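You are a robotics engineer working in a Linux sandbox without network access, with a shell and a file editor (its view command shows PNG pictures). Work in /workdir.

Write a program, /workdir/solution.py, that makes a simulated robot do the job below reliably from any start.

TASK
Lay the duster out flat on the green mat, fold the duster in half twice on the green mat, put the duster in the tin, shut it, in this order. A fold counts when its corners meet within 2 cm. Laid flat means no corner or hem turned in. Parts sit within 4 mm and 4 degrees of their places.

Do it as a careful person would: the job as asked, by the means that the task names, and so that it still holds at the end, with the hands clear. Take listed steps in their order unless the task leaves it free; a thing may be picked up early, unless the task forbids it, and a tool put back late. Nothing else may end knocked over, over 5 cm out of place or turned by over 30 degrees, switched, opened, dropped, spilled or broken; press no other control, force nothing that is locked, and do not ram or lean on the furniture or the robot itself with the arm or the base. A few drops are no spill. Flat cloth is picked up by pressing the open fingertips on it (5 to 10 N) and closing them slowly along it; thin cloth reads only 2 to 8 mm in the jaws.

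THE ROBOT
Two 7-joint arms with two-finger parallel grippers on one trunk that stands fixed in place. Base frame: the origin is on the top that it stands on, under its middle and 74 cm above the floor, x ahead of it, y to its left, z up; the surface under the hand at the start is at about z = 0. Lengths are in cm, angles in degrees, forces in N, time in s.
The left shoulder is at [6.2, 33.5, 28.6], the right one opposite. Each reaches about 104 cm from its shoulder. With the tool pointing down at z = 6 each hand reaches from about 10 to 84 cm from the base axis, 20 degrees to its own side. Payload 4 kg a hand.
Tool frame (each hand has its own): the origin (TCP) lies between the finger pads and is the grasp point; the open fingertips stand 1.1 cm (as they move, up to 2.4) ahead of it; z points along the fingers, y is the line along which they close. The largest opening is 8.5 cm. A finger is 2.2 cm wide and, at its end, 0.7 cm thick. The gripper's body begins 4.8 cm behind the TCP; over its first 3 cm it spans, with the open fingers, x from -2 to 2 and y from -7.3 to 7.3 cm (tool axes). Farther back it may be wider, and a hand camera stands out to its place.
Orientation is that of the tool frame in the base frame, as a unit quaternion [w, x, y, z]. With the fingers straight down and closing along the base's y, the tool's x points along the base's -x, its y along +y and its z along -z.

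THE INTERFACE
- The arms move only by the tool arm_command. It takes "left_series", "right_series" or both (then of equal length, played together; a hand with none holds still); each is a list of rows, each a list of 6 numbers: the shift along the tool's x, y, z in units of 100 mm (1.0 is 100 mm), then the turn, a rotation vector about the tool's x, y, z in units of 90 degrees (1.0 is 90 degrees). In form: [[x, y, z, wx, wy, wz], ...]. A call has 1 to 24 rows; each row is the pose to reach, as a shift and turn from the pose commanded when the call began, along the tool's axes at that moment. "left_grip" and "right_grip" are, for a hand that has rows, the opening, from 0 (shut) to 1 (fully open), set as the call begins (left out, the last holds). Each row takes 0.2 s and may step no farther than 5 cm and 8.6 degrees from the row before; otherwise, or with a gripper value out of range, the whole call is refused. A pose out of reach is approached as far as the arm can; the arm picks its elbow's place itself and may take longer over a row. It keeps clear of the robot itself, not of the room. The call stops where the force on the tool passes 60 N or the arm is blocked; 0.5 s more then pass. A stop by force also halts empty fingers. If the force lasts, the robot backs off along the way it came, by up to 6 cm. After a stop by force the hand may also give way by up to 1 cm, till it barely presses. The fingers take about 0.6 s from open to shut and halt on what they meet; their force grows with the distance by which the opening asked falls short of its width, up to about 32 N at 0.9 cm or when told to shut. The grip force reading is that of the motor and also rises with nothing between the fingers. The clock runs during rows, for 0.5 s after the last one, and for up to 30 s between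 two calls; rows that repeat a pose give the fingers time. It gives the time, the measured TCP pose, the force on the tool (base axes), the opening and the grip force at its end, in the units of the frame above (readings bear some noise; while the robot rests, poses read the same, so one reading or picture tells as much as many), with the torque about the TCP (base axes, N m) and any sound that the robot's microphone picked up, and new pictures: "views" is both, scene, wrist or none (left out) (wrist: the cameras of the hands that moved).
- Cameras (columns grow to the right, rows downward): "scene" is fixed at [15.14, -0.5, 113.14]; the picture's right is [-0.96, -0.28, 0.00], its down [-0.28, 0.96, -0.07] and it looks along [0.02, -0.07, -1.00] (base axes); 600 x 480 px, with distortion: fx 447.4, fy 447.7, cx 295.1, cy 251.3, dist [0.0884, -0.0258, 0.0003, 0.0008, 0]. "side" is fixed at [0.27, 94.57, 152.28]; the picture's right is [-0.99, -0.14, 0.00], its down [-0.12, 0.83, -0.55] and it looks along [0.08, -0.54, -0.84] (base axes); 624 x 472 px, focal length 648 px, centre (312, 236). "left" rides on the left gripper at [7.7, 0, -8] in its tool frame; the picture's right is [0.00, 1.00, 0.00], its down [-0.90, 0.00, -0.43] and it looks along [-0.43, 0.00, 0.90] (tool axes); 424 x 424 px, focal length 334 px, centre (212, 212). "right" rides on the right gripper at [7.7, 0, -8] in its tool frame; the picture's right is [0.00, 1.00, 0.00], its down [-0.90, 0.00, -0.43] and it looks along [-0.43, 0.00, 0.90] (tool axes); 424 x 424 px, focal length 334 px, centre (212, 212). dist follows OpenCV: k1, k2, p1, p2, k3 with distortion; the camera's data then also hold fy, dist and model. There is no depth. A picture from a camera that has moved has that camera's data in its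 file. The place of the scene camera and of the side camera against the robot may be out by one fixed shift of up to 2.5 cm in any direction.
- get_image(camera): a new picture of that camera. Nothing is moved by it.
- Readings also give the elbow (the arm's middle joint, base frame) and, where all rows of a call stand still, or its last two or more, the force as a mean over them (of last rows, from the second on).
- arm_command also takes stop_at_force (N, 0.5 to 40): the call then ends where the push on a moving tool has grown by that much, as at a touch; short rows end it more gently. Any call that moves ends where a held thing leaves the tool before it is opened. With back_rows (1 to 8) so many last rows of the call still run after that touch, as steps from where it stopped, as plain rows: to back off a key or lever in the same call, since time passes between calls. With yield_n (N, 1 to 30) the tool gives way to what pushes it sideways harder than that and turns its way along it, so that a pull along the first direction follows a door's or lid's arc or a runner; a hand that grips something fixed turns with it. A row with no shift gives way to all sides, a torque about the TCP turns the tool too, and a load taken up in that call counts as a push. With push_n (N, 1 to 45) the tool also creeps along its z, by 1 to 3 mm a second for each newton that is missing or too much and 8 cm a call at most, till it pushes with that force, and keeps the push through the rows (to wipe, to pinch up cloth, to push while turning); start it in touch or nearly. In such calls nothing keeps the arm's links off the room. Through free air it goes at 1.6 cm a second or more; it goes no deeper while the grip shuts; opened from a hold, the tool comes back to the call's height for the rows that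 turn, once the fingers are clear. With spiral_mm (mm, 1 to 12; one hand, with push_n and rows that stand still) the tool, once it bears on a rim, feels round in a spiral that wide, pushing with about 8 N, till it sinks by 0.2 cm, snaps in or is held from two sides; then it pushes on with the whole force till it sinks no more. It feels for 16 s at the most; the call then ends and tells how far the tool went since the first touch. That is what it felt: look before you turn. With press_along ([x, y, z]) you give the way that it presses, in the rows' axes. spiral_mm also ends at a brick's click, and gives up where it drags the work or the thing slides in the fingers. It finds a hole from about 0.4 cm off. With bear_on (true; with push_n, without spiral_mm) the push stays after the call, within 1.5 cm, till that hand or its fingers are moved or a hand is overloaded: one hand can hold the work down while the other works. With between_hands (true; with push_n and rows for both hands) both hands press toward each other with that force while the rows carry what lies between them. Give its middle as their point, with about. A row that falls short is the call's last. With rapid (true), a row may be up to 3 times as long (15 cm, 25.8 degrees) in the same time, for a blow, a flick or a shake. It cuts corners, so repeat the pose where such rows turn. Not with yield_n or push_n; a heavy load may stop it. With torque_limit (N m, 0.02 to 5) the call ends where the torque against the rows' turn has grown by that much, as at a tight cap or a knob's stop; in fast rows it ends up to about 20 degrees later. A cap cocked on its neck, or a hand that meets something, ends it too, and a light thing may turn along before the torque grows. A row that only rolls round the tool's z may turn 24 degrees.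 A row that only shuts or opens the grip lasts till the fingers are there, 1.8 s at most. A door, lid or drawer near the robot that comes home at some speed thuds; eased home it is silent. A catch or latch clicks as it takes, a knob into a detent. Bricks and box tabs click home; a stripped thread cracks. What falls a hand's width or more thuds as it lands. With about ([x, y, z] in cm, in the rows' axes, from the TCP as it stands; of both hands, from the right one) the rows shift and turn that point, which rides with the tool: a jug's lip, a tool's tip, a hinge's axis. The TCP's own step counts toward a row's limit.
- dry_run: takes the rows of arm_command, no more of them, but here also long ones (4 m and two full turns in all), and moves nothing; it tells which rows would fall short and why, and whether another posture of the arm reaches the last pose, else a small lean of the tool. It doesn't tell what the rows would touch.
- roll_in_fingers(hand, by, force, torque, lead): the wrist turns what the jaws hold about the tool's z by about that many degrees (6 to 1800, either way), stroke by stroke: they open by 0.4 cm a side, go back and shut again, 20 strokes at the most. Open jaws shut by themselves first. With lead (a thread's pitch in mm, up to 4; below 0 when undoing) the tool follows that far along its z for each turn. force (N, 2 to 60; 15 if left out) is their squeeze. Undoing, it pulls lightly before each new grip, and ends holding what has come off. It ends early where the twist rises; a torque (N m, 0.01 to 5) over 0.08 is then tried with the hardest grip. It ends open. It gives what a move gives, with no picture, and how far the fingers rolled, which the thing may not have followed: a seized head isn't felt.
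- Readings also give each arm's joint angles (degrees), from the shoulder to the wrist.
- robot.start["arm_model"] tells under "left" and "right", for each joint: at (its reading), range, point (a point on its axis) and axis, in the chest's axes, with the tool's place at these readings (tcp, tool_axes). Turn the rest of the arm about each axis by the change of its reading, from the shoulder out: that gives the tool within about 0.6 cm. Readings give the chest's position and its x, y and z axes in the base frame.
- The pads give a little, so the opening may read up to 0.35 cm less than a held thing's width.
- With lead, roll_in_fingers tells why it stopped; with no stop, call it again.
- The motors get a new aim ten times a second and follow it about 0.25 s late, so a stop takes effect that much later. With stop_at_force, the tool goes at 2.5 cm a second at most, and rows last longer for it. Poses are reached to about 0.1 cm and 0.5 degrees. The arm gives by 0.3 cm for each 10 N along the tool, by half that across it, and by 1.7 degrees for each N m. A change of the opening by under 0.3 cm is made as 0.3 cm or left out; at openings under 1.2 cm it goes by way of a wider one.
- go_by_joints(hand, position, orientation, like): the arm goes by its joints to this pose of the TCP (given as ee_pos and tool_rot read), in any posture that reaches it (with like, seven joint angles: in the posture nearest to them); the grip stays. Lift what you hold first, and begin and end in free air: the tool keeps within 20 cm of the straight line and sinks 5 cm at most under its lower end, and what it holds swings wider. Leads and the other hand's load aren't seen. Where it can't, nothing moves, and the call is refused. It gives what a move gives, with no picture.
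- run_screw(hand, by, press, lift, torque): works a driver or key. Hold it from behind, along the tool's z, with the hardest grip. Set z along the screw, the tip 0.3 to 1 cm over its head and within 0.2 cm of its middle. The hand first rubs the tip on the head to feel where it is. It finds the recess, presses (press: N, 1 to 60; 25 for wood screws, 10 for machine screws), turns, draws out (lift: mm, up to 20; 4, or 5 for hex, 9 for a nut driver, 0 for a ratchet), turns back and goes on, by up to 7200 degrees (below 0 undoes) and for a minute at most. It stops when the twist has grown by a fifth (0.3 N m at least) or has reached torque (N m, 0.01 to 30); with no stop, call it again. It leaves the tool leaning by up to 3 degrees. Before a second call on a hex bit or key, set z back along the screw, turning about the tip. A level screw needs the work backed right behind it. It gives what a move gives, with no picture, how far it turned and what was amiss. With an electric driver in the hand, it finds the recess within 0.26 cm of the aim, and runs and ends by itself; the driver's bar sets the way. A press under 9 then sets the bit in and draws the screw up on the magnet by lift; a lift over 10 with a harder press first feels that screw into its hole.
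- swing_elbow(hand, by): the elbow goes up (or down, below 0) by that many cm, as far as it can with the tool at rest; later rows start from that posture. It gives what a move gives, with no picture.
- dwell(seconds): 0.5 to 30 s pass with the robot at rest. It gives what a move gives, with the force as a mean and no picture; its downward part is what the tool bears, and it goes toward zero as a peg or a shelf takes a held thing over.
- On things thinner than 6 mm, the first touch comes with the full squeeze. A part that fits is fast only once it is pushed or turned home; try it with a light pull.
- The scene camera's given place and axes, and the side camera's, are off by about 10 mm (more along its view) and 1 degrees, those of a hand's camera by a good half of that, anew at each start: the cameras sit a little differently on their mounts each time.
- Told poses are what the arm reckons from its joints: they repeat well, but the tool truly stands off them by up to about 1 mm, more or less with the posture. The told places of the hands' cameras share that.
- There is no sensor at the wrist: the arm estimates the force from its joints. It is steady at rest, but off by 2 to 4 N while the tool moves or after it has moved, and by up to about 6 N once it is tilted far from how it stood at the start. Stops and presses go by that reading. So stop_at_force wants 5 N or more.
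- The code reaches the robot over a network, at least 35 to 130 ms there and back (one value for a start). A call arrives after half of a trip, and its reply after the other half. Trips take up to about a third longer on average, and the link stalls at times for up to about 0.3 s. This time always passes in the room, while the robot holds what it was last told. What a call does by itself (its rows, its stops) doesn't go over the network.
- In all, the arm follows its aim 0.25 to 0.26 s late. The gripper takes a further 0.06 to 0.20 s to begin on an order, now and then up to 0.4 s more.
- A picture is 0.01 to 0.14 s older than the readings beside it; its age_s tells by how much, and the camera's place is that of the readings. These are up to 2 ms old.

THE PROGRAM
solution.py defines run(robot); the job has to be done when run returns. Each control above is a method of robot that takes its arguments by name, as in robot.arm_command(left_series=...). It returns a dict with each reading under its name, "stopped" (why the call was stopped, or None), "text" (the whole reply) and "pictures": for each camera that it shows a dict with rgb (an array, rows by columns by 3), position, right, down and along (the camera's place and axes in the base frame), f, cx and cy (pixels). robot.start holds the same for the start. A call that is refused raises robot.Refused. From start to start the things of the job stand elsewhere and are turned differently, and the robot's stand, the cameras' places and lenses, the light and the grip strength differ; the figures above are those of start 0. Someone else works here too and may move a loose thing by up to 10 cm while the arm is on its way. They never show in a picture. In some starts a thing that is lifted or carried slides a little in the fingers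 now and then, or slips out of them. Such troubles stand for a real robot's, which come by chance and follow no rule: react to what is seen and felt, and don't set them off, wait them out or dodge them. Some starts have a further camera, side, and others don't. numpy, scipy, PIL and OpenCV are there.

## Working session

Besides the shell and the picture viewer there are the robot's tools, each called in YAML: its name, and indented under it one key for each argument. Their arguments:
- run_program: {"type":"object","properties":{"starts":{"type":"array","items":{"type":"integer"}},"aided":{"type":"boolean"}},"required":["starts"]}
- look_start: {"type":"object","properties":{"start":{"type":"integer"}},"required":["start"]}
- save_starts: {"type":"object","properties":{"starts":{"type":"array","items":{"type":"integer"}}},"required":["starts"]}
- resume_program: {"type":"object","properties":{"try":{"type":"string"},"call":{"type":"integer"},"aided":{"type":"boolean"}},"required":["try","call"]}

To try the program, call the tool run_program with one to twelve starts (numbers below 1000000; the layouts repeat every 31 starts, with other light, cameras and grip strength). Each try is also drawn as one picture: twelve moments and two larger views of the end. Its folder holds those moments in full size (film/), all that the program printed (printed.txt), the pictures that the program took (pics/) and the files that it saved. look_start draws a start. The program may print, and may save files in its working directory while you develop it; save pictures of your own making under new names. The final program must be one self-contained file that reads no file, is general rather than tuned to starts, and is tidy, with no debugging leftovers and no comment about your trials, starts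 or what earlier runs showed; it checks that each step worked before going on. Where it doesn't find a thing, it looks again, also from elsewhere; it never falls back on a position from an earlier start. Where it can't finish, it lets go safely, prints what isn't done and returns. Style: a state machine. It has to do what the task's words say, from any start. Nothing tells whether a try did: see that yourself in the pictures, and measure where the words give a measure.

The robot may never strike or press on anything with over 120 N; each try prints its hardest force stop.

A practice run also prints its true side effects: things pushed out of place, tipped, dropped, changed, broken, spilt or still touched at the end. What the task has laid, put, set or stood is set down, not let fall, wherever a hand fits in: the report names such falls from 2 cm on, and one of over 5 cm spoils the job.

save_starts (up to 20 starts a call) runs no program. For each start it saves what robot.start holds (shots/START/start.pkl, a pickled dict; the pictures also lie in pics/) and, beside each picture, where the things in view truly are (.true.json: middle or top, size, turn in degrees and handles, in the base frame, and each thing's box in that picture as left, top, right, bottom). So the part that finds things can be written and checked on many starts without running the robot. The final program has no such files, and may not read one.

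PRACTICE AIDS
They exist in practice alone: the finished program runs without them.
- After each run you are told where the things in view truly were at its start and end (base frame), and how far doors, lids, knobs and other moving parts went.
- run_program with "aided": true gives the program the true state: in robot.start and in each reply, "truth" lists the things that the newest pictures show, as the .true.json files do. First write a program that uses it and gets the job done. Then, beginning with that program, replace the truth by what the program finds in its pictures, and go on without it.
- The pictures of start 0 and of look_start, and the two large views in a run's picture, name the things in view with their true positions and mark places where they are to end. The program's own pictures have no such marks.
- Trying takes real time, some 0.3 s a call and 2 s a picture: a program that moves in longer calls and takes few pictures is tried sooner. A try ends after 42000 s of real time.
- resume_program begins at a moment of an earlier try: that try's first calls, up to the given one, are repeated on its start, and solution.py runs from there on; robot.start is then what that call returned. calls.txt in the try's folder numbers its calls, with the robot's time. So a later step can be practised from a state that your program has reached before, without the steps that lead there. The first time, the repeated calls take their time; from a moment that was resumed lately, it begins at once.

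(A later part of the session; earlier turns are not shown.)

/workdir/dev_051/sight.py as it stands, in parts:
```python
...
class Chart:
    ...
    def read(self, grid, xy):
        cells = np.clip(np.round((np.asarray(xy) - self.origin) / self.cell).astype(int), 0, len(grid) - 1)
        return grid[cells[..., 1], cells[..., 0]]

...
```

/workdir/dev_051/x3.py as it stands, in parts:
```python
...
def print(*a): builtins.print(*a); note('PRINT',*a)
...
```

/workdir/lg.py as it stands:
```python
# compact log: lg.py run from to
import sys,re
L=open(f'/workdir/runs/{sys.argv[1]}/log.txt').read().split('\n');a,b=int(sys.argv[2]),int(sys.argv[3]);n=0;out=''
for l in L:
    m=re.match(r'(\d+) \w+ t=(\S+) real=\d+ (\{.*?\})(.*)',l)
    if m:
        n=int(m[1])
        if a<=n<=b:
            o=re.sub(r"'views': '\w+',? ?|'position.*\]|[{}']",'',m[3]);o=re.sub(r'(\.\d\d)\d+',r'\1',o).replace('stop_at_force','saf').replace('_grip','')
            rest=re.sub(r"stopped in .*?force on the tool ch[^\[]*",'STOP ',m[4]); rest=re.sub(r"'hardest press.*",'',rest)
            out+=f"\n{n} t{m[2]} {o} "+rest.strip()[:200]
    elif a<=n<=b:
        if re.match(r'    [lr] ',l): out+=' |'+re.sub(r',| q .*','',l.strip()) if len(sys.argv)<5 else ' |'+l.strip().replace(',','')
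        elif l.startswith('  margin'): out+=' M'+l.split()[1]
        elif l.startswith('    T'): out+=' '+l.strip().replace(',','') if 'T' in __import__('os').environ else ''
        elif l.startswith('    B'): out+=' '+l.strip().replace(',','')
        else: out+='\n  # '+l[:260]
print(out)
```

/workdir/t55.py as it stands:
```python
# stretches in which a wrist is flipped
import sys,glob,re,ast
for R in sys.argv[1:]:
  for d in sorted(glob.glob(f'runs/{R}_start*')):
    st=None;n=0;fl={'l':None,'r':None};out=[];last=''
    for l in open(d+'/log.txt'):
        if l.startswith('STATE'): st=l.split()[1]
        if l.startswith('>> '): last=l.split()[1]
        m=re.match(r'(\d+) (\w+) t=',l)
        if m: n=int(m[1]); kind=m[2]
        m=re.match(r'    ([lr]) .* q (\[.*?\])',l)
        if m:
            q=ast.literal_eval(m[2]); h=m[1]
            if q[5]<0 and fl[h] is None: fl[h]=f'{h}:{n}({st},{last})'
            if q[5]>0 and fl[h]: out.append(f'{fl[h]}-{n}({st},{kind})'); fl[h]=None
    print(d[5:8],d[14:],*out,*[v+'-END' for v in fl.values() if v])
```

```bash
cd /workdir; python3 t55.py 051 050 049 2>&1 | cut -c1-220; python3 lg.py 051_start451 160 213 q | cut -c1-260; python3 lg.py 051_start443 138 156 q | cut -c1-260
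```

```text
051 437 r:164(fold_twice,scoop)-213(spread,go_b) r:385(fold_twice,scoop)-409(fold_twice,arm_)
051 438 r:263(spread,release)-264(spread,go_b) r:477(fold_twice,scoop)-END
051 439 r:146(fold_twice,scoop)-179(stow,go_b) r:374(spread,tug)-379(spread,go_b)
051 442
051 443
051 445 r:172(fold_twice,scoop)-END
051 447 r:171(fold_twice,scoop)-201(stow,go_b)
051 451 r:180(fold_twice,scoop)-END
051 452 r:174(fold_twice,scoop)-201(stow,go_b)
051 458
051 459 r:160(fold_twice,scoop)-END
051 462 r:413(fold_twice,scoop)-420(unfold,go_b)
050 406 r:187(fold_twice,scoop)-211(fold_twice,arm_)
050 407
050 408
050 410 r:172(fold_twice,scoop)-202(put_back,go_b)
050 411 r:271(fold_twice,scoop)-295(fold_twice,arm_)
050 412 r:186(fold_twice,scoop)-214(check_folds,go_b)
050 413
050 414
050 415 r:179(fold_twice,scoop)-184(put_back,go_b)
050 416 r:169(fold_twice,scoop)-174(put_back,go_b)
050 417 r:173(fold_twice,scoop)-178(put_back,go_b)
050 421 r:183(fold_twice,scoop)-190(put_back,go_b)
049 372 r:215(fold_twice,scoop)-END
049 377 r:171(fold_twice,scoop)-176(put_back,go_b)
049 378
049 380 r:171(fold_twice,scoop)-176(put_back,go_b)
049 382 r:185(fold_twice,scoop)-209(fold_twice,arm_)
049 386 r:176(fold_twice,scoop)-181(make_room,go_b)
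049 389 r:147(fold_twice,scoop)-176(put_back,go_b)
049 390
049 391 r:170(fold_twice,scoop)-175(put_back,go_b)
049 392 r:185(fold_twice,scoop)-215(put_back,go_b)
049 393 r:172(fold_twice,scoop)-177(put_back,go_b)
049 398 r:149(fold_twice,scoop)-173(fold_twice,arm_)

160 t348.1 right: 0.29  |r [25.17 4.0 3.71] F [-1.0 -0.8 0.1] w 2.52 0.1 q [6 55 -32 130 -104 21 85] e [40 -30 53] M-0.1
161 t349.4 right: 0.15  |r [25.16 3.56 3.37] F [-0.3 -0.3 0.7] w 1.32 0.0 q [6 56 -32 131 -104 22 86] e [40 -30 53] M0.1
162 t350.6 right: 0.08  |r [25.2 3.31 3.08] F [1.3 0.0 0.8] w 0.63 0.3 q [6 56 -31 131 -104 22 88] e [41 -30 52] M0.5
163 t352.1 saf: 8  |r [22.66 3.34 3.15] F [0.7 -1.0 -1.3] w 0.63 0.1 q [11 55 -27 135 -116 28 97] e [40 -27 53]
164 t353.3 right: 0.15  |r [22.66 3.33 3.14] F [1.0 -0.9 -1.3] w 1.32 0.1 q [11 55 -27 135 -116 28 97] e [40 -27 53] M-0.1
165 t354.4 right: 0.15  |r [25.15 3.53 3.34] F [-0.6 -1.9 -0.7] w 1.32 0.0 q [5 56 -33 131 -103 21 86] e [41 -30 52] M0.2
166 t355.6 right: 0.05  |r [25.15 3.32 3.03] F [0.0 -0.4 -1.4] w 0.48 0.2 q [6 56 -31 131 -106 22 89] e [40 -30 52] M0.6
167 t357.2 saf: 8  |r [22.66 3.17 3.03] F [0.2 -0.9 -0.9] w 0.48 0.1 q [10 56 -28 135 -115 27 96] e [40 -27 53]
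168 t358.3 right: 0.15  |r [22.65 3.18 3.04] F [0.4 -0.7 -0.9] w 1.28 0.1 q [10 56 -28 135 -115 27 96] e [40 -27 53] M-0.1
169 t359.5 right: 0.15  |r [25.14 3.64 3.37] F [0.0 -1.6 -1.0] w 1.28 0.0 q [5 56 -33 131 -106 21 89] e [41 -30 52] M0.2
170 t360.7 right: 0.04  |r [25.21 3.19 2.97] F [0.2 -0.2 -0.3] w 0.36 0.7 q [5 57 -33 131 -105 20 88] e [41 -31 52] M0.6
171 t362.2 saf: 8  |r [22.65 3.18 3.01] F [0.7 -1.7 -0.7] w 0.36 0.0 q [11 55 -28 135 -116 27 98] e [40 -27 53]
172 t363.4 right: 0.15  |r [22.66 3.18 3.01] F [0.5 -1.5 -0.8] w 1.28 0.0 q [11 55 -28 135 -116 27 98] e [40 -27 53]
173 t364.6 left: 0.28  |l [30.82 5.27 4.43] F [-0.8 0.2 0.9] w 2.35 0.0 q [-22 64 -62 127 52 20 -45] e [40 48 47]
174 t366.2   |l [32.61 11.1 14.13] F [-0.6 0.2 -0.6] w 2.35 0.0 q [-33 49 -79 123 36 42 -47] e [32 51 56]
175 t367.3 right: 0.0  |r [22.65 3.18 3.0] F [0.4 -1.7 -1.0] w 0.23 28.8 q [11 55 -28 135 -116 27 98] e [40 -27 53]
176 t369.4   |l [32.65 11.09 18.07] F [1.1 -0.4 0.1] w 2.35 0.0 q [-36 47 -85 120 31 48 -45] e [30 52 58]
177 t374.0 hand: left,   |l [34.31 36.53 39.79] F [1.6 1.5 -0.8] w 2.35 0.0 q [-21 2 -3 90 -10 97 -4] e [7 34 71]
178 t376.7 hand: left,   |l [19.93 62.02 33.29] F [-0.4 -1.5 -0.8] w 2.35 0.0 q [-44 2 21 100 -1 78 6] e [7 34 71]
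179 t377.5   |l [20.05 61.96 33.32] F [-0.6 -1.0 -0.8] w 2.35 0.0 q [-44 1 21 100 0 78 5] e [6 34 71] M3.0
180 t382.6   |r [22.51 24.81 4.11] F [-0.6 -2.2 1.4] w 0.23 28.8 q [56 79 -59 38 -136 -95 91] e [30 1 38]
181 t384.2 right: 0.39  |r [22.52 24.82 4.11] F [-0.5 -1.9 0.7] w 3.44 0.1 q [56 79 -59 38 -136 -95 91] e [30 1 38] M4.9
182 t388.0   |r [22.54 25.81 14.12] F [-0.2 -0.2 -1.6] w 3.44 0.1 q [47 67 -65 53 -139 -85 88] e [33 -5 46]
  # STATE check_folds after call 182 t 388.0 M4.7
183 t390.9 right: 1.0  |r [19.36 20.76 37.77] F [-0.7 -0.6 -1.7] w 8.53 0.1 q [60 39 -62 58 -125 -100 89] e [20 -11 61]
184 t392.5   |r [19.35 20.75 37.82] F [-0.4 -0.5 -1.9] w 8.53 0.0 q [60 39 -62 58 -125 -100 89] e [20 -11 62] B tin [52.8 -12.5 2.5] -90.0 0 B tin lid [41.7 -38.4 1.8] 111.0 0
  # == find_duster [.] -> Outline(a0.258 open1.00 [Tip([31.6, 14.7] 139 q0.92) Tip([31.7, 28.6] -137 q0.78) Tip([17.5, 28.9] -44 q0.94) Tip([17.3, 14.7] 44 q0.97)])
  # == misfit [R([24.47, 21.73] -1.0 [14.1, 14.1] t0.0)] -> [0.24 0.20]
  # >> S1
  # STATE stow after call 184 t 392.5
185 t393.6 right: 1.0  |r [19.48 20.35 37.88] F [-1.2 0.2 -0.7] w 8.53 0.0 q [59 39 -63 59 -126 -100 89] e [20 -11 62]
186 t394.4   |r [19.47 20.36 37.88] F [-1.1 0.3 -0.7] w 8.53 0.0 q [59 39 -63 59 -126 -100 89] e [20 -11 62] B tin [52.8 -12.5 2.5] -90.0 0 B tin lid [41.7 -38.4 1.8] 111.0 0
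  # == find_duster [.] -> Outline(a0.258 open1.00 [Tip([31.4, 14.7] 136 q0.98) Tip([31.7, 28.5] -139 q0.98) Tip([17.5, 28.9] -43 q0.93) Tip([17.2, 14.6] 44 q0.88)])
  # == misfit [R([24.44, 21.74] 88.9 [14.1, 14.1] t0.0)] -> [0.22 0.23] M5.8
187 t396.7 right: 0.88  |r [19.48 17.2 13.77] F [-0.4 -1.8 0.1] w 7.52 0.1 q [42 51 -62 89 -131 -65 66] e [31 -12 55]
188 t397.5   |r [19.48 17.24 13.85] F [-0.5 -1.6 0.2] w 7.52 0.1 q [42 51 -62 89 -131 -65 66] e [31 -12 56] B tin [52.8 -12.5 2.5] -90.0 0 B tin lid [41.7 -38.4 1.8] 111.0 0
  # == hover [. right [24.4, 17.2, 0.5, -1.1, -0.1, -4.2] 7.50] -> Outline(a0.170 open0.48 [Tip([17.0, 14.7] 46 q0.81)])
  # == differs [] -> False
189 t399.3 right: 0.88  |r [24.23 17.21 3.72] F [-0.1 -0.9 0.7] w 7.52 0.1 q [40 60 -55 91 -123 -56 67] e [34 -11 50]
190 t401.1 saf: 5 STOP |r [24.37 17.32 1.98] F [0.7 -0.5 2.4] w 7.56 0.3 q [40 62 -54 91 -121 -54 66] e [35 -10 49]
191 t402.7 push_n: 22.7  |r [24.37 17.23 1.73] F [-1.8 -5.0 16.5] M [-0.6 0.01 0.09] w 7.83 7.9 q [41 62 -54 90 -121 -55 66] e [35 -10 49]
192 t404.4 right: np.float64(0.80), push_n: 22.7  |r [24.36 17.26 1.89] F [-1.5 -13.2 22.4] M [-0.71 -0.13 0.02] w 7.33 12.0 q [41 62 -54 89 -122 -57 67] e [35 -9 49]
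193 t405.6 right: np.float64(0.72), push_n: 22.7  |r [24.37 17.35 2.07] F [-1.8 -19.5 22.4] M [-0.3 0.14 0.18] w 6.72 14.6 q [41 62 -54 89 -122 -57 67] e [34 -9 49]
194 t407.3 right: np.float64(0.64), push_n: 22.7  |r [24.4 17.79 2.28] F [-1.5 -16.5 22.7] M [-0.39 -0.01 0.08] w 5.84 12.0 q [41 62 -54 88 -123 -58 68] e [34 -9 49]
195 t408.4 right: np.float64(0.56), push_n: 22.7  |r [24.42 18.11 2.42] F [-2.6 -18.5 22.9] M [-0.38 -0.1 0.02] w 5.12 12.0 q [42 62 -54 87 -123 -58 68] e [34 -9 48]
196 t410.1 right: np.float64(0.48), push_n: 22.7  |r [24.44 18.47 2.53] F [-2.3 -18.0 23.9] M [-0.3 -0.17 0.05] w 4.41 10.6 q [42 62 -54 87 -123 -58 68] e [34 -9 48]
197 t411.3 right: np.float64(0.40), push_n: 22.7  |r [24.45 18.94 2.57] F [-2.5 -16.3 24.0] M [-0.18 -0.17 0.08] w 3.76 8.6 q [42 63 -54 86 -123 -58 68] e [34 -9 48]
198 t412.4 right: np.float64(0.32), push_n: 22.7  |r [24.48 19.36 2.68] F [-2.5 -15.4 22.6] M [0.06 -0.08 0.14] w 3.04 8.1 q [42 63 -54 85 -123 -58 68] e [34 -8 48]
199 t413.6 right: np.float64(0.24), push_n: 22.7  |r [24.48 19.73 2.69] F [-2.4 -14.4 21.6] M [0.2 0.0 0.11] w 2.39 7.7 q [42 63 -54 85 -123 -58 69] e [34 -8 48]
200 t414.8 right: np.float64(0.16), push_n: 22.7  |r [24.48 20.11 2.77] F [-1.7 -15.6 23.7] M [0.2 -0.03 0.03] w 1.72 10.2 q [43 63 -54 84 -122 -58 68] e [34 -8 48]
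201 t415.9 right: 0.05, push_n: 4.7  |r [24.52 20.52 2.9] F [-0.1 -5.3 4.7] M [0.31 -0.18 0.01] w 0.61 4.9 q [43 63 -54 84 -122 -58 68] e [34 -8 48]
202 t417.1 right: 0.0, push_n: 3.7  |r [24.57 20.57 2.91] F [-1.5 -4.3 2.9] M [0.31 -0.25 0.11] w 0.61 4.0 q [43 63 -54 84 -123 -58 69] e [34 -8 48]
203 t417.9   |r [24.57 20.57 2.91] F [-1.3 -4.1 3.1] w 0.61 4.1 q [43 63 -54 84 -123 -58 69] e [34 -8 48] B tin [52.8 -12.5 2.5] -90.0 0 B tin lid [41.7 -38.4 1.8] 111.0 0
204 t419.2   |r [24.56 20.65 3.27] F [-1.2 -1.9 -1.4] w 0.4 28.5 q [43 63 -55 84 -123 -59 69] e [34 -8 48] B tin [52.8 -12.5 2.5] -90.0 0 B tin lid [41.7 -38.4 1.8] 111.0 0
  # == pinch [. right [24.3, 17.4, 0.5, -1.1, -0.1, -4.2] 7.50 22.00 88.93] -> True M6.6
205 t421.6   |r [24.64 23.78 21.33] F [-0.1 -1.4 -2.1] w 0.4 28.9 q [49 56 -61 58 -134 -88 82] e [29 -7 53] B tin [52.8 -12.5 2.5] -90.0 0 B tin lid [41.7 -38.4 1.8] 111.0 0 M9.0
206 t426.0  ['right hand out of reach, approached as far as the arm can: row 18 (row 18: joint 6, 7 at its end (1 is at the shoulder); short by 0.5 cm and 1.0 degrees)'] |r [47.4 -10.34 21.59] F [-1.1 0.2 1.0] w 0.4 28.4 q [-5 78 -118 88 -102 -118 175] e [47 -
  # PRINT stow: the hands were stopped on their way
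  # >> let_go [.]
207 t426.8 left: 0.29  |l [20.04 61.97 33.32] F [-0.5 -1.1 -1.0] w 2.35 0.0 q [-44 1 21 100 0 78 5] e [6 34 71]
  # >> trail [. right -104.96] M2.8
208 t427.6  ['right hand out of reach, approached as far as the arm can: row 1 (row 1: joint 6, 7 at its end (1 is at the shoulder); short by 1.1 cm and 0.0 degrees)'] |r [47.21 -10.18 22.76] F [-0.3 -1.7 -2.1] w 0.4 28.6 q [-4 77 -118 87 -102 -118 175] e [47 
209 t429.0 left: 0.47, right: 0.47  |l [20.05 61.97 33.31] F [-0.4 -1.2 -1.0] w 3.97 0.0 q [-44 1 21 100 0 78 5] e [6 34 71] |r [47.21 -10.19 22.76] F [-0.3 -1.3 -1.8] w 3.99 0.0 q [-5 77 -118 87 -102 -118 175] e [47 -38 39] B tin [52.8 -12.5 2.5] -90.0 0 B ti
  # STATE stow after call 209 t 429.0
210 t429.9 right: 1.0 ['right hand out of reach, approached as far as the arm can: row 1 (row 1: joint 6, 7 at its end (1 is at the shoulder); short by 2.7 cm and 3.0 degrees)'] |r [47.28 -10.33 23.03] F [-0.2 -1.4 -0.4] w 8.48 0.1 q [-5 77 -118 87 -103 -118 1
  # PRINT stow: the right hand does not get through
  # >> let_go [.]
211 t430.6 left: 0.46  |l [20.04 61.97 33.31] F [-0.4 -1.2 -1.1] w 3.97 0.0 q [-44 1 21 100 0 78 5] e [6 34 71]
  # 212 arm_command REFUSED 1.0035294117647058 is not a number from 0 to 1
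213 t432.1 left: 0.47, right: 0.47  |l [20.05 61.97 33.31] F [-0.3 -1.2 -1.0] w 3.97 0.1 q [-44 1 21 100 0 78 5] e [6 34 71] |r [47.28 -10.34 23.06] F [0.0 -1.3 -0.1] w 4.03 0.0 q [-5 77 -118 87 -103 -118 175] e [47 -38 39] B tin [52.8 -12.5 2.5] -90.0 0 B tin
  # STATE stow after call 213 t 432.1

138 t280.5   |r [11.25 1.81 12.28] F [0.5 1.4 1.5] w 0.52 0.0 q [51 44 -3 102 -33 73 -37] e [25 -11 59] M1.4
139 t284.2 right: 1.0  |r [11.4 16.91 37.66] F [-0.6 -0.1 -0.6] w 8.51 0.0 q [98 26 5 63 17 92 -93] e [4 -14 66]
140 t285.7   |r [11.45 16.9 37.76] F [-0.2 0.4 -0.3] w 8.51 0.1 q [98 26 5 62 17 93 -93] e [4 -14 66] B tin [54.0 -10.2 2.5] 180.0 0 B tin lid [36.9 -37.2 1.8] -91.0 0 M8.7
141 t289.7 right: 1.0  |r [17.0 10.5 37.94] F [-0.7 -0.4 1.1] w 8.51 0.0 q [58 7 -11 90 -11 68 39] e [9 -29 70]
142 t290.4   |r [17.01 10.52 37.91] F [-0.8 -0.3 1.0] w 8.51 0.1 q [58 7 -11 90 -11 68 39] e [9 -29 70] B tin [54.0 -10.2 2.5] 180.0 0 B tin lid [36.9 -37.2 1.8] -91.0 0
  # == find_duster [.] -> Outline(a0.963 open0.96 [Tip([32.8, 6.0] 151 q0.99) Tip([24.9, 32.8] -116 q0.96) Tip([-1.7, 24.9] -28 q0.87) Tip([7.6, -1.3] 73 q0.93)])
  # >> tug [. Tip([8.1, -1.1] 421 q0.00) [-2.0, -1.1]] M0.3
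143 t295.8 right: 0.07  |r [9.77 -0.19 13.88] F [1.2 1.1 1.0] w 0.67 0.1 q [61 28 6 118 -36 59 -34] e [16 -16 66] M0.2
144 t296.5   |r [9.78 -0.17 13.92] F [1.1 1.0 1.0] w 0.67 0.0 q [61 28 6 117 -36 59 -34] e [16 -16 66] B tin [54.0 -10.2 2.5] 180.0 0 B tin lid [36.9 -37.2 1.8] -91.0 0
  # == hover [. right [8.7, -0.0, 0.9, -4.6, 31.9, -2.6] 0.60] -> Outline(a0.092 open0.46 [Tip([7.6, -1.3] 76 q0.98)])
  # == differs [] -> False M0.1
145 t298.1 right: 0.07  |r [9.95 -0.09 3.76] F [-2.1 1.3 -0.1] w 0.67 0.0 q [58 42 2 121 -44 44 -22] e [21 -10 60]
146 t299.4 saf: 5 STOP |r [9.95 -0.03 2.98] F [1.0 0.2 3.8] w 0.67 0.1 q [58 43 1 121 -45 42 -21] e [22 -9 59]
147 t300.4 push_n: 4.9  |r [9.99 -0.06 2.96] F [-0.3 1.3 5.2] M [0.05 -0.09 0.1] w 0.7 0.9 q [58 43 1 121 -45 42 -21] e [22 -9 59] M-0.2
148 t302.0 push_n: 4.9  |r [7.87 -1.27 2.96] F [1.0 -0.1 3.3] M [-0.01 0.06 0.11] w 0.59 0.0 q [58 42 -1 125 -48 39 -19] e [21 -9 60]
  # PRINT spread: there is no room for the arms
  # >> let_go [.]
149 t303.7 left: 0.29  |l [20.1 61.92 33.44] F [0.0 1.2 -0.4] w 2.33 0.1 q [-129 31 -100 98 31 88 -34] e [-8 49 65] M-0.2
150 t304.9 right: 0.29  |r [7.9 -1.25 2.95] F [1.3 0.8 1.8] w 2.52 0.1 q [58 42 -1 125 -48 38 -19] e [21 -9 60] M-0.2
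151 t306.4 left: 0.47, right: 0.47  |l [20.11 61.92 33.44] F [-0.2 1.1 -0.3] w 4.03 0.1 q [-129 31 -100 98 31 88 -34] e [-8 49 65] |r [7.89 -1.25 2.95] F [1.1 1.0 1.6] w 4.0 0.0 q [58 42 -1 125 -48 38 -19] e [21 -9 60] B tin [54.0 -10.2 2.5] 180.0 0 B tin lid 
  # STATE spread after call 151 t 306.4
  # PRINT spread: there is no room for the arms
  # >> let_go [.]
152 t311.5 left: 0.47  |l [20.11 61.92 33.44] F [-0.2 1.0 -0.3] w 4.03 0.2 q [-129 31 -100 98 31 88 -34] e [-8 49 65] M-0.2
153 t312.3 right: 0.47  |r [7.89 -1.25 2.95] F [1.1 1.0 1.6] w 4.0 0.0 q [58 42 -1 125 -48 38 -19] e [21 -9 60] M-0.2
154 t313.4 left: 0.47, right: 0.47  |l [20.11 61.92 33.44] F [-0.3 1.2 -0.2] w 4.03 0.0 q [-129 31 -100 98 31 88 -34] e [-8 49 65] |r [7.89 -1.25 2.95] F [1.2 0.9 1.6] w 4.0 0.1 q [58 42 -1 125 -48 38 -19] e [21 -9 60] B tin [54.0 -10.2 2.5] 180.0 0 B tin lid 
  # STATE spread after call 154 t 313.4
  # PRINT spread: there is no room for the arms
  # >> let_go [.]
155 t319.1 left: 0.47  |l [20.11 61.92 33.44] F [-0.3 1.1 -0.2] w 4.03 0.0 q [-129 31 -100 98 31 88 -34] e [-8 49 65] M-0.2
156 t319.9 right: 0.47  |r [7.89 -1.25 2.95] F [1.1 1.1 1.6] w 4.0 0.1 q [58 42 -1 125 -48 38 -19] e [21 -9 60] M-0.2
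```

```bash
cd /workdir; grep -h "go_by_joints REFUSED" runs/04[0-9]_start*/log.txt runs/05*_start*/log.txt | sed 's/^[0-9]* //' | cut -c1-250 | sort | uniq -c | sort -rn | head; grep -c "go_b" runs/05[01]_start*/log.txt | tr '\n' ' ' | sed 's/runs\///g; s/\/log.txt//g'; echo; grep -l "go_by_joints REFUSED" runs/04[5-9]_start*/log.txt runs/05*_start*/log.txt; python3 lg.py 051_start437 188 215 q | cut -c1-230
```

```text
      8 go_by_joints REFUSED it found no way there; nothing moved
050_start406:12 050_start407:9 050_start408:8 050_start410:9 050_start411:14 050_start412:10 050_start413:9 050_start414:9 050_start415:12 050_start416:9 050_start417:20 050_start421:12 051_start437:17 051_start438:21 051_start439:19 051_start442:16 051_start443:6 051_start445:8 051_start447:16 051_start451:9 051_start452:21 051_start458:19 051_start459:10 051_start462:19 
runs/046_start201/log.txt
runs/047_start319/log.txt
runs/048_start356/log.txt
runs/051_start437/log.txt
runs/051_start439/log.txt
runs/051_start458/log.txt

188 t402.6   |r [22.67 25.02 4.21] F [0.7 0.2 -1.0] w 0.23 29.1 q [55 80 -64 38 -132 -95 89] e [30 0 37]
189 t404.2 right: 0.39  |r [22.69 25.0 4.24] F [-0.6 1.3 -2.0] w 3.44 0.1 q [55 80 -64 38 -132 -96 89] e [30 0 37] M4.9
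190 t408.4   |r [22.83 26.0 14.16] F [-0.5 1.5 -0.6] w 3.44 0.1 q [46 69 -70 52 -134 -87 85] e [34 -6 44]
  # STATE check_folds after call 190 t 408.4 M4.7
191 t410.6 right: 1.0  |r [19.44 20.88 37.83] F [-1.1 2.4 -1.4] w 8.53 0.0 q [58 41 -68 59 -122 -102 87] e [21 -11 61]
192 t411.4   |r [19.44 20.88 37.84] F [-1.2 2.5 -1.6] w 8.53 0.0 q [58 41 -67 58 -122 -102 87] e [21 -10 61] B tin [54.2 -9.5 2.5] 89.0 0 B tin lid [31.8 -34.5 1.8] 77.0 0
  # == find_duster [.] -> Outline(a0.312 open1.00 [Tip([31.8, 18.5] 135 q0.71) Tip([31.4, 35.8] -135 q0.99) Tip([19.6, 36.5] -77 q0.06) Tip([17.4, 18.9] 44 q0.96)])
  # == misfit [R([24.59, 25.82] -0.7 [14.1, 14.1] t0.0)] -> [0.25 3.53]
  # >> start_over [. unfold]
  # STATE unfold after call 192 t 411.4
  # 193 go_by_joints REFUSED it found no way there; nothing moved
194 t413.2 right: 1.0  |r [20.09 24.73 37.81] F [0.5 -0.6 -1.5] w 8.53 0.1 q [58 44 -70 55 -118 -99 104] e [22 -9 59]
195 t414.0   |r [20.1 24.71 37.83] F [0.6 -0.3 -1.5] w 8.53 0.1 q [58 44 -70 55 -118 -99 104] e [22 -9 59] B tin [54.2 -9.5 2.5] 89.0 0 B tin lid [31.8 -34.5 1.8] 77.0 0
  # == find_duster [.] -> Outline(a0.314 open1.00 [Tip([31.9, 18.5] 137 q0.73) Tip([31.4, 35.8] -133 q0.98) Tip([19.4, 36.4] -72 q0.09) Tip([17.4, 18.8] 44 q0.97)])
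  # >> drag [. 0 Tip([18.3, 35.5] -53 q0.00)]
  # >> take [. right [20.1, 33.1, 0.3, -40.6, 1.5, -1.3] Tip([18.3, 35.5] -53 q0.00) [3.00 3.60 7.50 0 0.00 0.00 24]] M2.7
196 t417.6 right: 0.42  |r [20.2 32.94 13.59] F [0.7 0.4 -1.7] w 3.57 0.1 q [63 68 -59 40 -129 -87 44] e [25 1 45]
197 t418.4   |r [20.18 32.91 13.62] F [0.7 0.2 -2.1] w 3.57 0.1 q [62 68 -59 40 -129 -87 44] e [25 1 45] B tin [54.2 -9.5 2.5] 89.0 0 B tin lid [31.8 -34.5 1.8] 77.0 0
  # == hover [. right [20.1, 33.1, 0.3, -40.6, 1.5, -1.3] 3.60] -> Outline(a0.168 open0.51 [Tip([19.4, 36.9] -76 q0.11)])
  # == differs [] -> False
198 t420.1 right: 0.42  |r [20.21 33.01 3.63] F [0.0 -0.1 -1.0] w 3.57 0.0 q [61 74 -57 46 -126 -77 40] e [26 2 40]
199 t421.5 saf: 5 STOP |r [20.2 33.11 2.88] F [-0.3 1.0 0.4] w 3.59 0.3 q [61 75 -57 46 -126 -77 40] e [26 2 40]
200 t422.5 push_n: 6.5  |r [20.21 33.12 2.84] F [-0.2 0.1 5.6] M [-0.47 -0.12 -0.25] w 3.59 1.4 q [61 75 -57 47 -125 -76 40] e [26 2 40]
201 t424.1 right: np.float64(0.16), push_n: 6.5  |r [20.29 33.16 2.96] F [1.1 0.0 7.5] M [-0.16 -0.03 -0.13] w 1.36 3.2 q [61 75 -57 47 -126 -76 40] e [26 2 40]
202 t426.0 right: 0.05, push_n: 3.0  |r [20.19 33.07 2.97] F [0.2 -0.8 3.4] M [-0.14 0.0 -0.18] w 0.44 16.2 q [61 75 -57 47 -126 -76 40] e [26 2 40]
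203 t427.2 right: 0.0, push_n: 2.0  |r [20.26 32.97 2.98] F [-0.5 1.3 1.9] M [-0.09 -0.04 -0.1] w 0.36 28.6 q [61 75 -57 48 -126 -76 40] e [27 2 40]
204 t427.9   |r [20.26 32.97 2.97] F [-0.8 1.3 2.1] w 0.36 28.5 q [61 75 -57 48 -126 -76 40] e [27 2 40]
205 t428.7   |r [20.29 32.94 3.41] F [-0.8 1.2 -1.2] w 0.36 28.4 q [61 74 -57 47 -126 -76 40] e [27 2 40]
  # == pinch [. right [20.1, 33.1, 0.3, -40.6, 1.5, -1.3] 3.60 7.50] -> True
  # >> trail [. right -52.61 True] M2.8
206 t434.6   |r [20.46 23.18 40.31] F [1.0 1.5 -1.5] w 0.36 28.8 q [55 45 -67 39 -136 -105 32] e [23 -9 59]
207 t439.6   |r [23.27 3.94 30.61] F [-0.1 0.6 -2.5] w 0.36 29.0 q [21 28 -68 89 -154 -81 -1] e [24 -27 66]
208 t443.8   |r [31.5 28.57 3.61] F [-0.5 1.1 0.4] w 0.36 28.8 q [52 72 -49 49 -132 -75 6] e [31 -2 42]
209 t445.1 right: 0.35  |r [31.43 28.51 3.51] F [-0.1 1.6 -1.0] w 2.96 0.0 q [52 72 -49 49 -132 -75 6] e [31 -2 42]
210 t447.1   |r [31.47 28.55 13.32] F [-0.9 -0.7 -1.0] w 2.96 0.0 q [53 66 -52 42 -134 -86 9] e [29 -3 46]
  # STATE spread after call 210 t 447.1 M4.1
211 t450.9 right: 1.0  |r [21.22 16.38 37.99] F [-1.0 0.1 -2.3] w 8.48 0.0 q [60 40 -59 55 -128 -110 64] e [20 -10 61]
212 t451.7   |r [21.23 16.39 37.98] F [-1.1 0.2 -2.4] w 8.48 0.0 q [60 40 -59 55 -128 -110 64] e [20 -10 61] B tin [54.2 -9.5 2.5] 89.0 0 B tin lid [31.8 -34.5 1.8] 77.0 0
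  # == find_duster [.] -> Outline(a0.368 open1.00 [Tip([27.3, 5.9] 100 q0.99) Tip([39.1, 23.3] -179 q0.27) Tip([30.4, 34.6] -76 q0.00) Tip([19.8, 11.5] 17 q0.46)])
  # == flaws [[Tip([30.2, 34.5] 281 q0.00) Tip([21.2, 19.4] 371 q0.00) Tip([27.3, 5.9] 461 q1.00) Tip([37.8, 25.4] 551 q0.00)]] -> [21.42 4.38]
  # == plan_lay [. True 0] -> Pair(c0.8 along56 {left:Tip([39.1, 23.3] -179 q0.27) right:Tip([27.3, 5.9] 100 q0.99)} {left:[36.1, 23.3, 0.4, 55.9, 2.2, 3.3] right:[26.8, 8.8, 0.3, 67.9, 0.8, 1.9]})
  # >> lay [. Pair(c0.8 along56 {left:Tip([39.1, 23.3] -179 q0.27) right:Tip([27.3, 5.9] 100 q0.99)} {left:[36.1, 23.3, 0.4, 55.9, 2.2, 3.3] right:[26.8, 8.8, 0.3, 67.9, 0.8, 1.9]})]
  # >> take [Pair(c0.8 along56 {left:Tip([39.1, 23.3] -179 q0.27) right:Tip([27.3, 5.9] 100 q0.99)} {left:[36.1, 23.3, 0.4, 55.9, 2.2, 3.3] right:[26.8, 8.8, 0.3, 67.9, 0.8, 1.9]})]
  # >> take [. right [26.8, 8.8, 0.3, 67.9, 0.8, 1.9] Tip([27.3, 5.9] 100 q0.99) [3.00 3.60 7.50 -44.35 0.00 0.00 24]]
213 t462.2 hand: right,   |r [24.96 4.27 18.33] F [-0.4 2.0 -1.2] w 8.48 0.1 q [62 24 -1 101 1 58 4] e [14 -18 67]
214 t463.7 right: 0.42  |r [24.97 4.26 13.61] F [-0.5 0.6 -1.7] w 3.59 0.1 q [62 28 -2 104 1 50 4] e [16 -16 66]
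215 t464.4   |r [24.97 4.27 13.62] F [-0.5 0.6 -1.7] w 3.59 0.0 q [62 28 -2 104 1 50 4] e [16 -16 66] B tin [54.2 -9.5 2.5] 89.0 0 B tin lid [31.8 -34.5 1.8] 77.0 0
  # == hover [. right [26.8, 8.8, 0.3, 67.9, 0.8, 1.9] 3.60] -> Outline(a0.080 open0.63 [Tip([27.4, 6.0] 101 q1.00) Tip([19.4, 11.6] 18 q0.56)])
```

```bash
cd /workdir; for f in runs/046_start201 runs/047_start319 runs/048_start356 runs/051_start437 runs/051_start439 runs/051_start458; do grep -h "go_by_joints REFUSED" $f/log.txt | awk '{print $1}' | while read n; do echo "== $f $n"; python3 lg.py ${f#runs/} $((n-1)) $((n+1)) q | grep -v '^  # [=>]' | cut -c1-200; done; done 2>&1 | grep -v '^$'; echo; echo flipped resets; python3 - <<'E'
import glob,re,ast
for d in sorted(glob.glob('/workdir/runs/04[7-9]_start*')+glob.glob('/workdir/runs/05*_start*')):
    last=None;kind=None
    for l in open(d+'/log.txt'):
        m=re.match(r'(\d+) (\w+) t=',l)
        if m: n=int(m[1]);kind=m[2]
        m=re.match(r'    r (\[.*?\]) .* q (\[.*?\])',l)
        if m:
            q=ast.literal_eval(m[2]);p=ast.literal_eval(m[1])
            if last and last[1][5]<0 and q[5]>0 and kind=='go_b': print(d[14:],n,[round(x) for x in last[0]],last[1],'->',[round(x) for x in p],q)
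            last=p,q
E
```

```text
== runs/046_start201 139
138 t320.4 hand: left,   |l [16.14 36.65 29.81] F [0.3 0.9 -0.4] w 2.35 0.1 q [-15 -28 1 127 2 82 2] e [-13 29 66]
  # 139 go_by_joints REFUSED it found no way there; nothing moved
  # PRINT spread: the left hand does not get through
140 t322.1 left: 0.29  |l [16.15 36.65 29.81] F [0.2 0.9 -0.5] w 2.35 0.1 q [-15 -28 1 127 2 82 2] e [-13 29 66]
== runs/046_start201 218
217 t472.9 hand: left,   |l [24.3 34.43 29.71] F [0.2 1.5 -0.3] w 2.59 0.0 q [-6 -18 0 122 0 74 -22] e [-7 32 69]
  # 218 go_by_joints REFUSED it found no way there; nothing moved
  # PRINT spread: the left hand does not get through
219 t474.8 left: 0.30  |l [24.31 34.46 29.72] F [0.2 1.4 -0.2] w 2.59 0.2 q [-6 -17 0 122 0 74 -22] e [-7 32 69]
== runs/047_start319 209
208 t468.0   |l [29.62 17.37 18.21] F [0.3 -0.1 -1.7] w 3.6 0.2 q [21 19 -16 113 5 65 16] e [19 29 68]
  # 209 go_by_joints REFUSED it found no way there; nothing moved
  # PRINT spread: the left hand does not get through
210 t469.2 left: 0.42  |l [29.61 17.38 18.18] F [0.6 -0.2 -1.3] w 3.6 0.0 q [21 19 -16 112 5 65 16] e [19 29 68]
== runs/048_start356 308
307 t635.7 hand: left,   |l [24.64 39.05 29.8] F [0.6 -1.8 0.6] w 2.43 0.1 q [-13 -12 0 119 4 77 -2] e [-3 32 70]
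  # 308 go_by_joints REFUSED it found no way there; nothing moved
  # PRINT spread: the left hand does not get through
309 t637.3 left: 0.29  |l [24.71 39.13 29.78] F [-0.4 -2.2 0.8] w 2.43 0.0 q [-13 -12 0 119 4 77 -2] e [-2 32 70]
== runs/051_start437 193
192 t411.4   |r [19.44 20.88 37.84] F [-1.2 2.5 -1.6] w 8.53 0.0 q [58 41 -67 58 -122 -102 87] e [21 -10 61] B tin [54.2 -9.5 2.5] 89.0 0 B tin lid [31.8 -34.5 1.8] 77.0 0
  # STATE unfold after call 192 t 411.4
  # 193 go_by_joints REFUSED it found no way there; nothing moved
194 t413.2 right: 1.0  |r [20.09 24.73 37.81] F [0.5 -0.6 -1.5] w 8.53 0.1 q [58 44 -70 55 -118 -99 104] e [22 -9 59]
== runs/051_start439 176
175 t371.4   |r [19.38 20.83 37.94] F [-0.8 0.6 -0.8] w 8.53 0.1 q [58 42 -70 58 -120 -104 87] e [21 -10 60] B tin [53.2 -8.6 2.5] 0.0 0 B tin lid [37.2 -36.5 1.8] -63.0 0
  # STATE stow after call 175 t 371.4
  # 176 go_by_joints REFUSED it found no way there; nothing moved
177 t372.7 right: 1.0  |r [19.62 20.38 37.82] F [-0.6 1.3 0.5] w 8.53 0.0 q [57 41 -70 60 -120 -103 87] e [22 -11 61]
== runs/051_start458 282
281 t619.2 hand: left,   |l [23.08 35.1 29.81] F [0.5 0.0 0.9] w 2.37 0.1 q [-7 -19 0 123 0 75 -25] e [-8 32 68]
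  # 282 go_by_joints REFUSED it found no way there; nothing moved
  # PRINT spread: the left hand does not get through
283 t620.7 left: 0.29  |l [23.08 35.1 29.81] F [0.5 0.0 0.9] w 2.37 0.1 q [-8 -19 0 123 0 75 -25] e [-8 32 68]

flipped resets
047_start314 201 [19, 21, 38] [60, 39, -62, 59, -126, -100, 89] -> [43, -22, 27] [21, 0, 5, 118, 1, 42, -2]
047_start319 178 [20, 21, 38] [60, 38, -60, 59, -128, -99, 90] -> [49, -11, 27] [30, 13, 1, 102, 7, 45, -18]
047_start323 178 [20, 21, 38] [59, 39, -63, 58, -125, -100, 89] -> [49, -5, 27] [38, 18, 1, 96, 9, 48, -27]
047_start326 201 [22, 26, 18] [47, 67, -74, 50, -133, -92, 85] -> [13, 23, 32] [84, 34, 0, 56, 1, 87, -77]
047_start334 167 [22, 26, 18] [48, 68, -75, 48, -132, -93, 85] -> [13, 23, 32] [84, 34, 0, 56, 2, 86, -76]
047_start337 219 [22, 26, 18] [47, 67, -75, 50, -132, -92, 84] -> [13, 23, 32] [84, 34, 0, 56, 2, 86, -76]
047_start339 168 [22, 26, 18] [47, 67, -74, 50, -132, -92, 85] -> [12, 23, 32] [84, 34, 0, 57, 1, 87, -76]
048_start341 196 [19, 21, 38] [58, 42, -70, 59, -120, -103, 87] -> [46, -18, 27] [22, 6, 1, 112, 3, 42, -8]
048_start343 179 [19, 21, 38] [58, 41, -70, 59, -121, -103, 86] -> [41, -21, 27] [16, -2, -4, 120, 2, 42, -5]
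048_start344 193 [20, 21, 38] [59, 39, -63, 59, -125, -100, 89] -> [49, -11, 27] [30, 14, 0, 101, 7, 46, -19]
048_start347 211 [19, 21, 38] [59, 39, -63, 59, -125, -100, 88] -> [36, -22, 27] [19, -10, -2, 126, 2, 43, -8]
048_start348 180 [50, -3, 27] [-2, 36, -68, 92, -128, -66, 118] -> [39, -2, 27] [45, 16, -1, 96, 6, 59, 5]
048_start350 188 [20, 20, 38] [59, 38, -61, 60, -127, -99, 89] -> [49, -12, 27] [30, 13, 1, 102, 6, 45, -18]
048_start353 176 [19, 21, 38] [60, 39, -63, 58, -125, -100, 89] -> [46, -20, 27] [23, 5, 4, 113, 1, 43, -4]
048_start356 291 [19, 20, 38] [58, 40, -67, 59, -123, -102, 87] -> [48, -16, 27] [25, 10, 1, 107, 5, 44, -12]
048_start363 201 [19, 21, 38] [59, 39, -63, 58, -125, -100, 89] -> [36, -23, 27] [17, -10, -2, 127, 1, 43, -5]
049_start377 176 [19, 20, 38] [59, 38, -63, 60, -126, -100, 88] -> [48, -10, 27] [34, 13, 2, 103, 7, 45, -21]
049_start380 176 [19, 21, 38] [60, 38, -61, 59, -126, -100, 89] -> [48, -2, 27] [41, 19, 1, 94, 10, 49, -31]
049_start386 181 [19, 21, 38] [60, 39, -62, 59, -126, -100, 89] -> [46, -20, 27] [20, 5, 2, 113, 1, 43, -5]
049_start389 176 [19, 21, 38] [58, 41, -69, 59, -121, -102, 87] -> [48, -14, 27] [28, 10, 1, 106, 6, 44, -16]
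049_start391 175 [20, 21, 38] [60, 38, -60, 59, -127, -99, 90] -> [35, -23, 27] [21, -10, -1, 127, 3, 44, -8]
049_start392 215 [19, 21, 38] [58, 42, -70, 59, -120, -103, 86] -> [49, 1, 27] [43, 22, 0, 90, 12, 51, -34]
049_start393 177 [19, 21, 38] [59, 39, -63, 58, -125, -100, 89] -> [48, -11, 27] [32, 12, 2, 104, 6, 45, -18]
050_start410 202 [20, 21, 38] [58, 42, -70, 59, -120, -103, 87] -> [50, -3, 27] [39, 20, 0, 93, 11, 49, -30]
050_start412 214 [23, 25, 18] [46, 67, -74, 50, -133, -92, 85] -> [13, 23, 32] [82, 34, -2, 57, 3, 86, -77]
050_start415 184 [19, 21, 38] [60, 38, -60, 59, -128, -99, 90] -> [48, -20, 27] [19, 7, 1, 110, 1, 42, -4]
050_start416 174 [20, 20, 38] [59, 38, -61, 59, -127, -99, 89] -> [49, -5, 27] [37, 18, 0, 96, 10, 48, -28]
050_start417 178 [19, 21, 38] [60, 39, -63, 58, -125, -101, 88] -> [46, -20, 27] [18, 5, -1, 113, 2, 42, -5]
050_start421 190 [50, 0, 27] [3, 38, -67, 88, -126, -68, 116] -> [40, 0, 27] [48, 19, 0, 92, 6, 60, 2]
051_start437 213 [21, 16, 38] [60, 40, -59, 55, -128, -110, 64] -> [25, 4, 18] [62, 24, -1, 101, 1, 58, 4]
051_start438 264 [7, 23, 18] [44, 35, -45, 117, 57, -1, -65] -> [20, 10, 38] [76, 6, -5, 90, 13, 68, -39]
051_start439 179 [20, 20, 38] [57, 41, -70, 60, -120, -103, 87] -> [20, 16, 18] [73, 30, 0, 90, -2, 54, -73]
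051_start439 379 [6, 26, 18] [39, 47, -60, 115, -63, -14, -118] -> [11, 18, 38] [95, 28, -2, 60, 21, 94, -96]
051_start447 201 [48, 5, 23] [17, 78, -116, 66, -92, -118, 175] -> [42, 2, 34] [40, 20, 0, 77, -6, 75, 40]
051_start452 201 [48, 3, 23] [14, 77, -115, 69, -93, -118, 175] -> [43, -1, 34] [36, 18, -2, 79, -6, 75, 41]
051_start462 420 [20, 20, 38] [58, 38, -62, 61, -127, -99, 89] -> [24, 23, 18] [71, 42, -1, 68, -1, 69, 46]
```

```bash
cd /workdir; grep -l Traceback runs/04*_start*/log.txt runs/05*_start*/log.txt; python3 - <<'E'
import glob,re,collections
R=collections.defaultdict(list)
for d in sorted(glob.glob('/workdir/runs/0*_start*')):
    try: L=re.findall(r't=(\S+) real=(\d+)',open(d+'/log.txt').read())
    except: continue
    L=[(float(a),int(b)) for a,b in L if a!='None']
    if len(L)>20: R[d[14:17]].append((L[-1][0]-L[0][0],L[-1][1]-L[0][1]))
for k,v in R.items():
    if int(k)>=25: print(k,len(v),'ratio %.1f'%(sum(b for a,b in v)/sum(a for a,b in v)),'max',max(b for a,b in v)//60,end=' | ')
E
echo; python3 lg.py 051_start458 278 292 q | cut -c1-200; ls runs/051_start458 | grep -v pk | head; head -5 runs/051_start458/calls.txt; ls runs/051_start458/pics | head -5;  ls runs/051_start458/film
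```

```text
runs/041_start1/log.txt
runs/041_start2/log.txt
025 1 ratio 8.5 max 12 | 027 9 ratio 2.7 max 7 | 028 12 ratio 7.4 max 84 | 029 12 ratio 5.9 max 59 | 030 12 ratio 6.5 max 87 | 031 12 ratio 6.1 max 87 | 032 12 ratio 6.7 max 70 | 033 1 ratio 11.0 max 9 | 034 12 ratio 6.4 max 72 | 035 12 ratio 6.9 max 63 | 036 12 ratio 8.0 max 67 | 037 12 ratio 7.0 max 67 | 038 12 ratio 6.6 max 62 | 039 12 ratio 7.1 max 82 | 040 12 ratio 6.4 max 84 | 041 12 ratio 2.9 max 15 | 042 12 ratio 7.1 max 66 | 043 12 ratio 7.1 max 69 | 044 12 ratio 5.9 max 56 | 045 12 ratio 7.5 max 69 | 046 12 ratio 6.8 max 68 | 047 12 ratio 6.7 max 72 | 048 12 ratio 6.7 max 87 | 049 12 ratio 10.2 max 82 | 050 12 ratio 6.4 max 91 | 051 12 ratio 4.8 max 86 | 

278 t610.4   |r [10.6 7.11 2.91] F [0.2 3.6 2.1] w 0.23 28.9 q [60 42 -19 112 -2 30 104] e [21 -9 60]
279 t611.2   |r [10.55 6.98 3.43] F [-0.2 1.8 -1.3] w 0.21 29.1 q [59 41 -20 112 -2 31 104] e [21 -9 60]
  # == pinch [. right [10.2, 7.1, 0.6, 176.8, 14.0, -0.8] 4.00 7.00] -> True
280 t612.3   |r [10.73 7.0 3.79] F [-0.4 1.1 -0.4] w 0.21 29.0 q [54 43 -23 111 -4 33 108] e [23 -10 60]
  # >> take [. left [26.2, 8.1, 0.3, 3.8, -2.0, -0.1] Tip([31.2, 7.2] 139 q0.39) [1.70 4.00 7.00 45.00 3.70 0.00 10]]
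281 t619.2 hand: left,   |l [23.08 35.1 29.81] F [0.5 0.0 0.9] w 2.37 0.1 q [-7 -19 0 123 0 75 -25] e [-8 32 68]
  # 282 go_by_joints REFUSED it found no way there; nothing moved
  # PRINT spread: the left hand does not get through
  # >> let_go [.]
283 t620.7 left: 0.29  |l [23.08 35.1 29.81] F [0.5 0.0 0.9] w 2.37 0.1 q [-8 -19 0 123 0 75 -25] e [-8 32 68]
284 t621.5 saf: 5  |r [10.65 7.06 3.65] F [-0.3 0.6 -0.5] w 0.21 29.0 q [54 43 -23 111 -4 32 108] e [23 -10 60]
285 t622.8 right: 0.28  |r [10.64 7.05 3.64] F [-0.4 0.6 -0.5] w 2.39 0.1 q [54 43 -23 111 -4 32 108] e [23 -10 60]
286 t624.0   |r [10.73 7.0 13.73] F [-1.2 1.1 -1.6] w 2.39 0.2 q [51 31 -27 107 -5 48 106] e [20 -17 65]
  # STATE spread after call 286 t 624.0
287 t627.4 hand: left,   |l [20.0 62.04 33.25] F [-0.9 -0.5 1.2] w 2.37 0.0 q [-54 2 11 100 0 78 5] e [6 34 71]
288 t628.2   |l [20.02 62.02 33.39] F [-0.4 0.2 0.3] w 2.37 0.0 q [-54 2 11 100 -1 79 5] e [6 35 71] M5.2
289 t630.6 right: 1.0  |r [24.53 15.47 37.75] F [-2.3 0.3 -0.8] w 8.48 0.1 q [47 35 -25 51 -6 99 96] e [23 -16 63]
290 t631.4   |r [24.55 15.44 37.75] F [-2.1 0.2 -0.8] w 8.48 0.0 q [47 35 -25 52 -6 99 96] e [23 -16 63] B tin [51.0 -18.2 2.5] -35.0 0 B tin lid [40.7 -40.4 1.8] -155.0 0
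  # == find_duster [.] -> Outline(a0.718 open1.00 [Tip([30.4, 7.4] 137 q0.02) Tip([32.5, 13.1] 169 q0.02) Tip([33.7, 30.5] -151 q0.16) Tip([5.4, 22.1] -30 q0.47)])
  # == flaws [[Tip([32.2, 30.6] 226 q0.17) Tip([8.2, 23.6] 316 q0.00) Tip([5.3, 5.2] 406 q0.00) Tip([30.5, 7.6] 496 q0.03)]] -> [11.67 2.46]
  # == plan_lay [. False 1] -> Pair(c2.1 along18 {left:Tip([32.1, 30.6] -131 q0.00) right:Tip([5.4, 22.1] -30 q0.47)} {left:[30.1, 28.3, 0.4, 17.5, 3.8, 1.2] right:[10.4, 22.2, 0.6, 4.7, 14.0, 1.2]})
  # >> lay [. Pair(c2.1 along18 {left:Tip([32.1, 30.6] -131 q0.00) right:Tip([5.4, 22.1] -30 q0.47)} {left:[30.1, 28.3, 0.4, 17.5, 3.8, 1.2] right:[10.4, 22.2, 0.6, 4.7, 14.0, 1.2]})]
  # >> take [Pair(c2.1 along18 {left:Tip([32.1, 30.6] -131 q0.00) right:Tip([5.4, 22.1] -30 q0.47)} {left:[30.1, 28.3, 0.4, 17.5, 3.8, 1.2] right:[10.4, 22.2, 0.6, 4.7, 14.0, 1.2]})]
  # >> take [. right [10.4, 22.2, 0.6, 4.7, 14.0, 1.2] Tip([5.4, 22.1] -30 q0.47) [1.70 4.00 7.00 45.00 3.70 0.00 10]] M-0.1
291 t637.1 right: 0.47  |r [16.05 19.8 22.8] F [-2.5 0.8 0.5] w 4.0 0.0 q [69 37 -2 70 -15 77 -2] e [15 -9 62]
292 t640.8 right: 0.47  |r [10.98 22.33 13.8] F [-2.1 1.1 -0.2] w 4.0 0.0 q [84 45 13 74 -24 69 -60] e [10 -4 59] M-0.2
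calls.txt
film
film.png
log.txt
pics
printed.txt
solution.py
1 8.4 s go_by_joints
2 8.6 s get_image
3 11.0 s arm_command
4 11.8 s arm_command
5 15.4 s arm_command
000_left.json
000_left.png
000_right.json
000_right.png
000_scene.json
00_0s.png
01_105s.png
02_217s.png
03_430s.png
04_556s.png
05_671s.png
06_732s.png
07_773s.png
08_820s.png
09_867s.png
10_963s.png
11_977s.png
```

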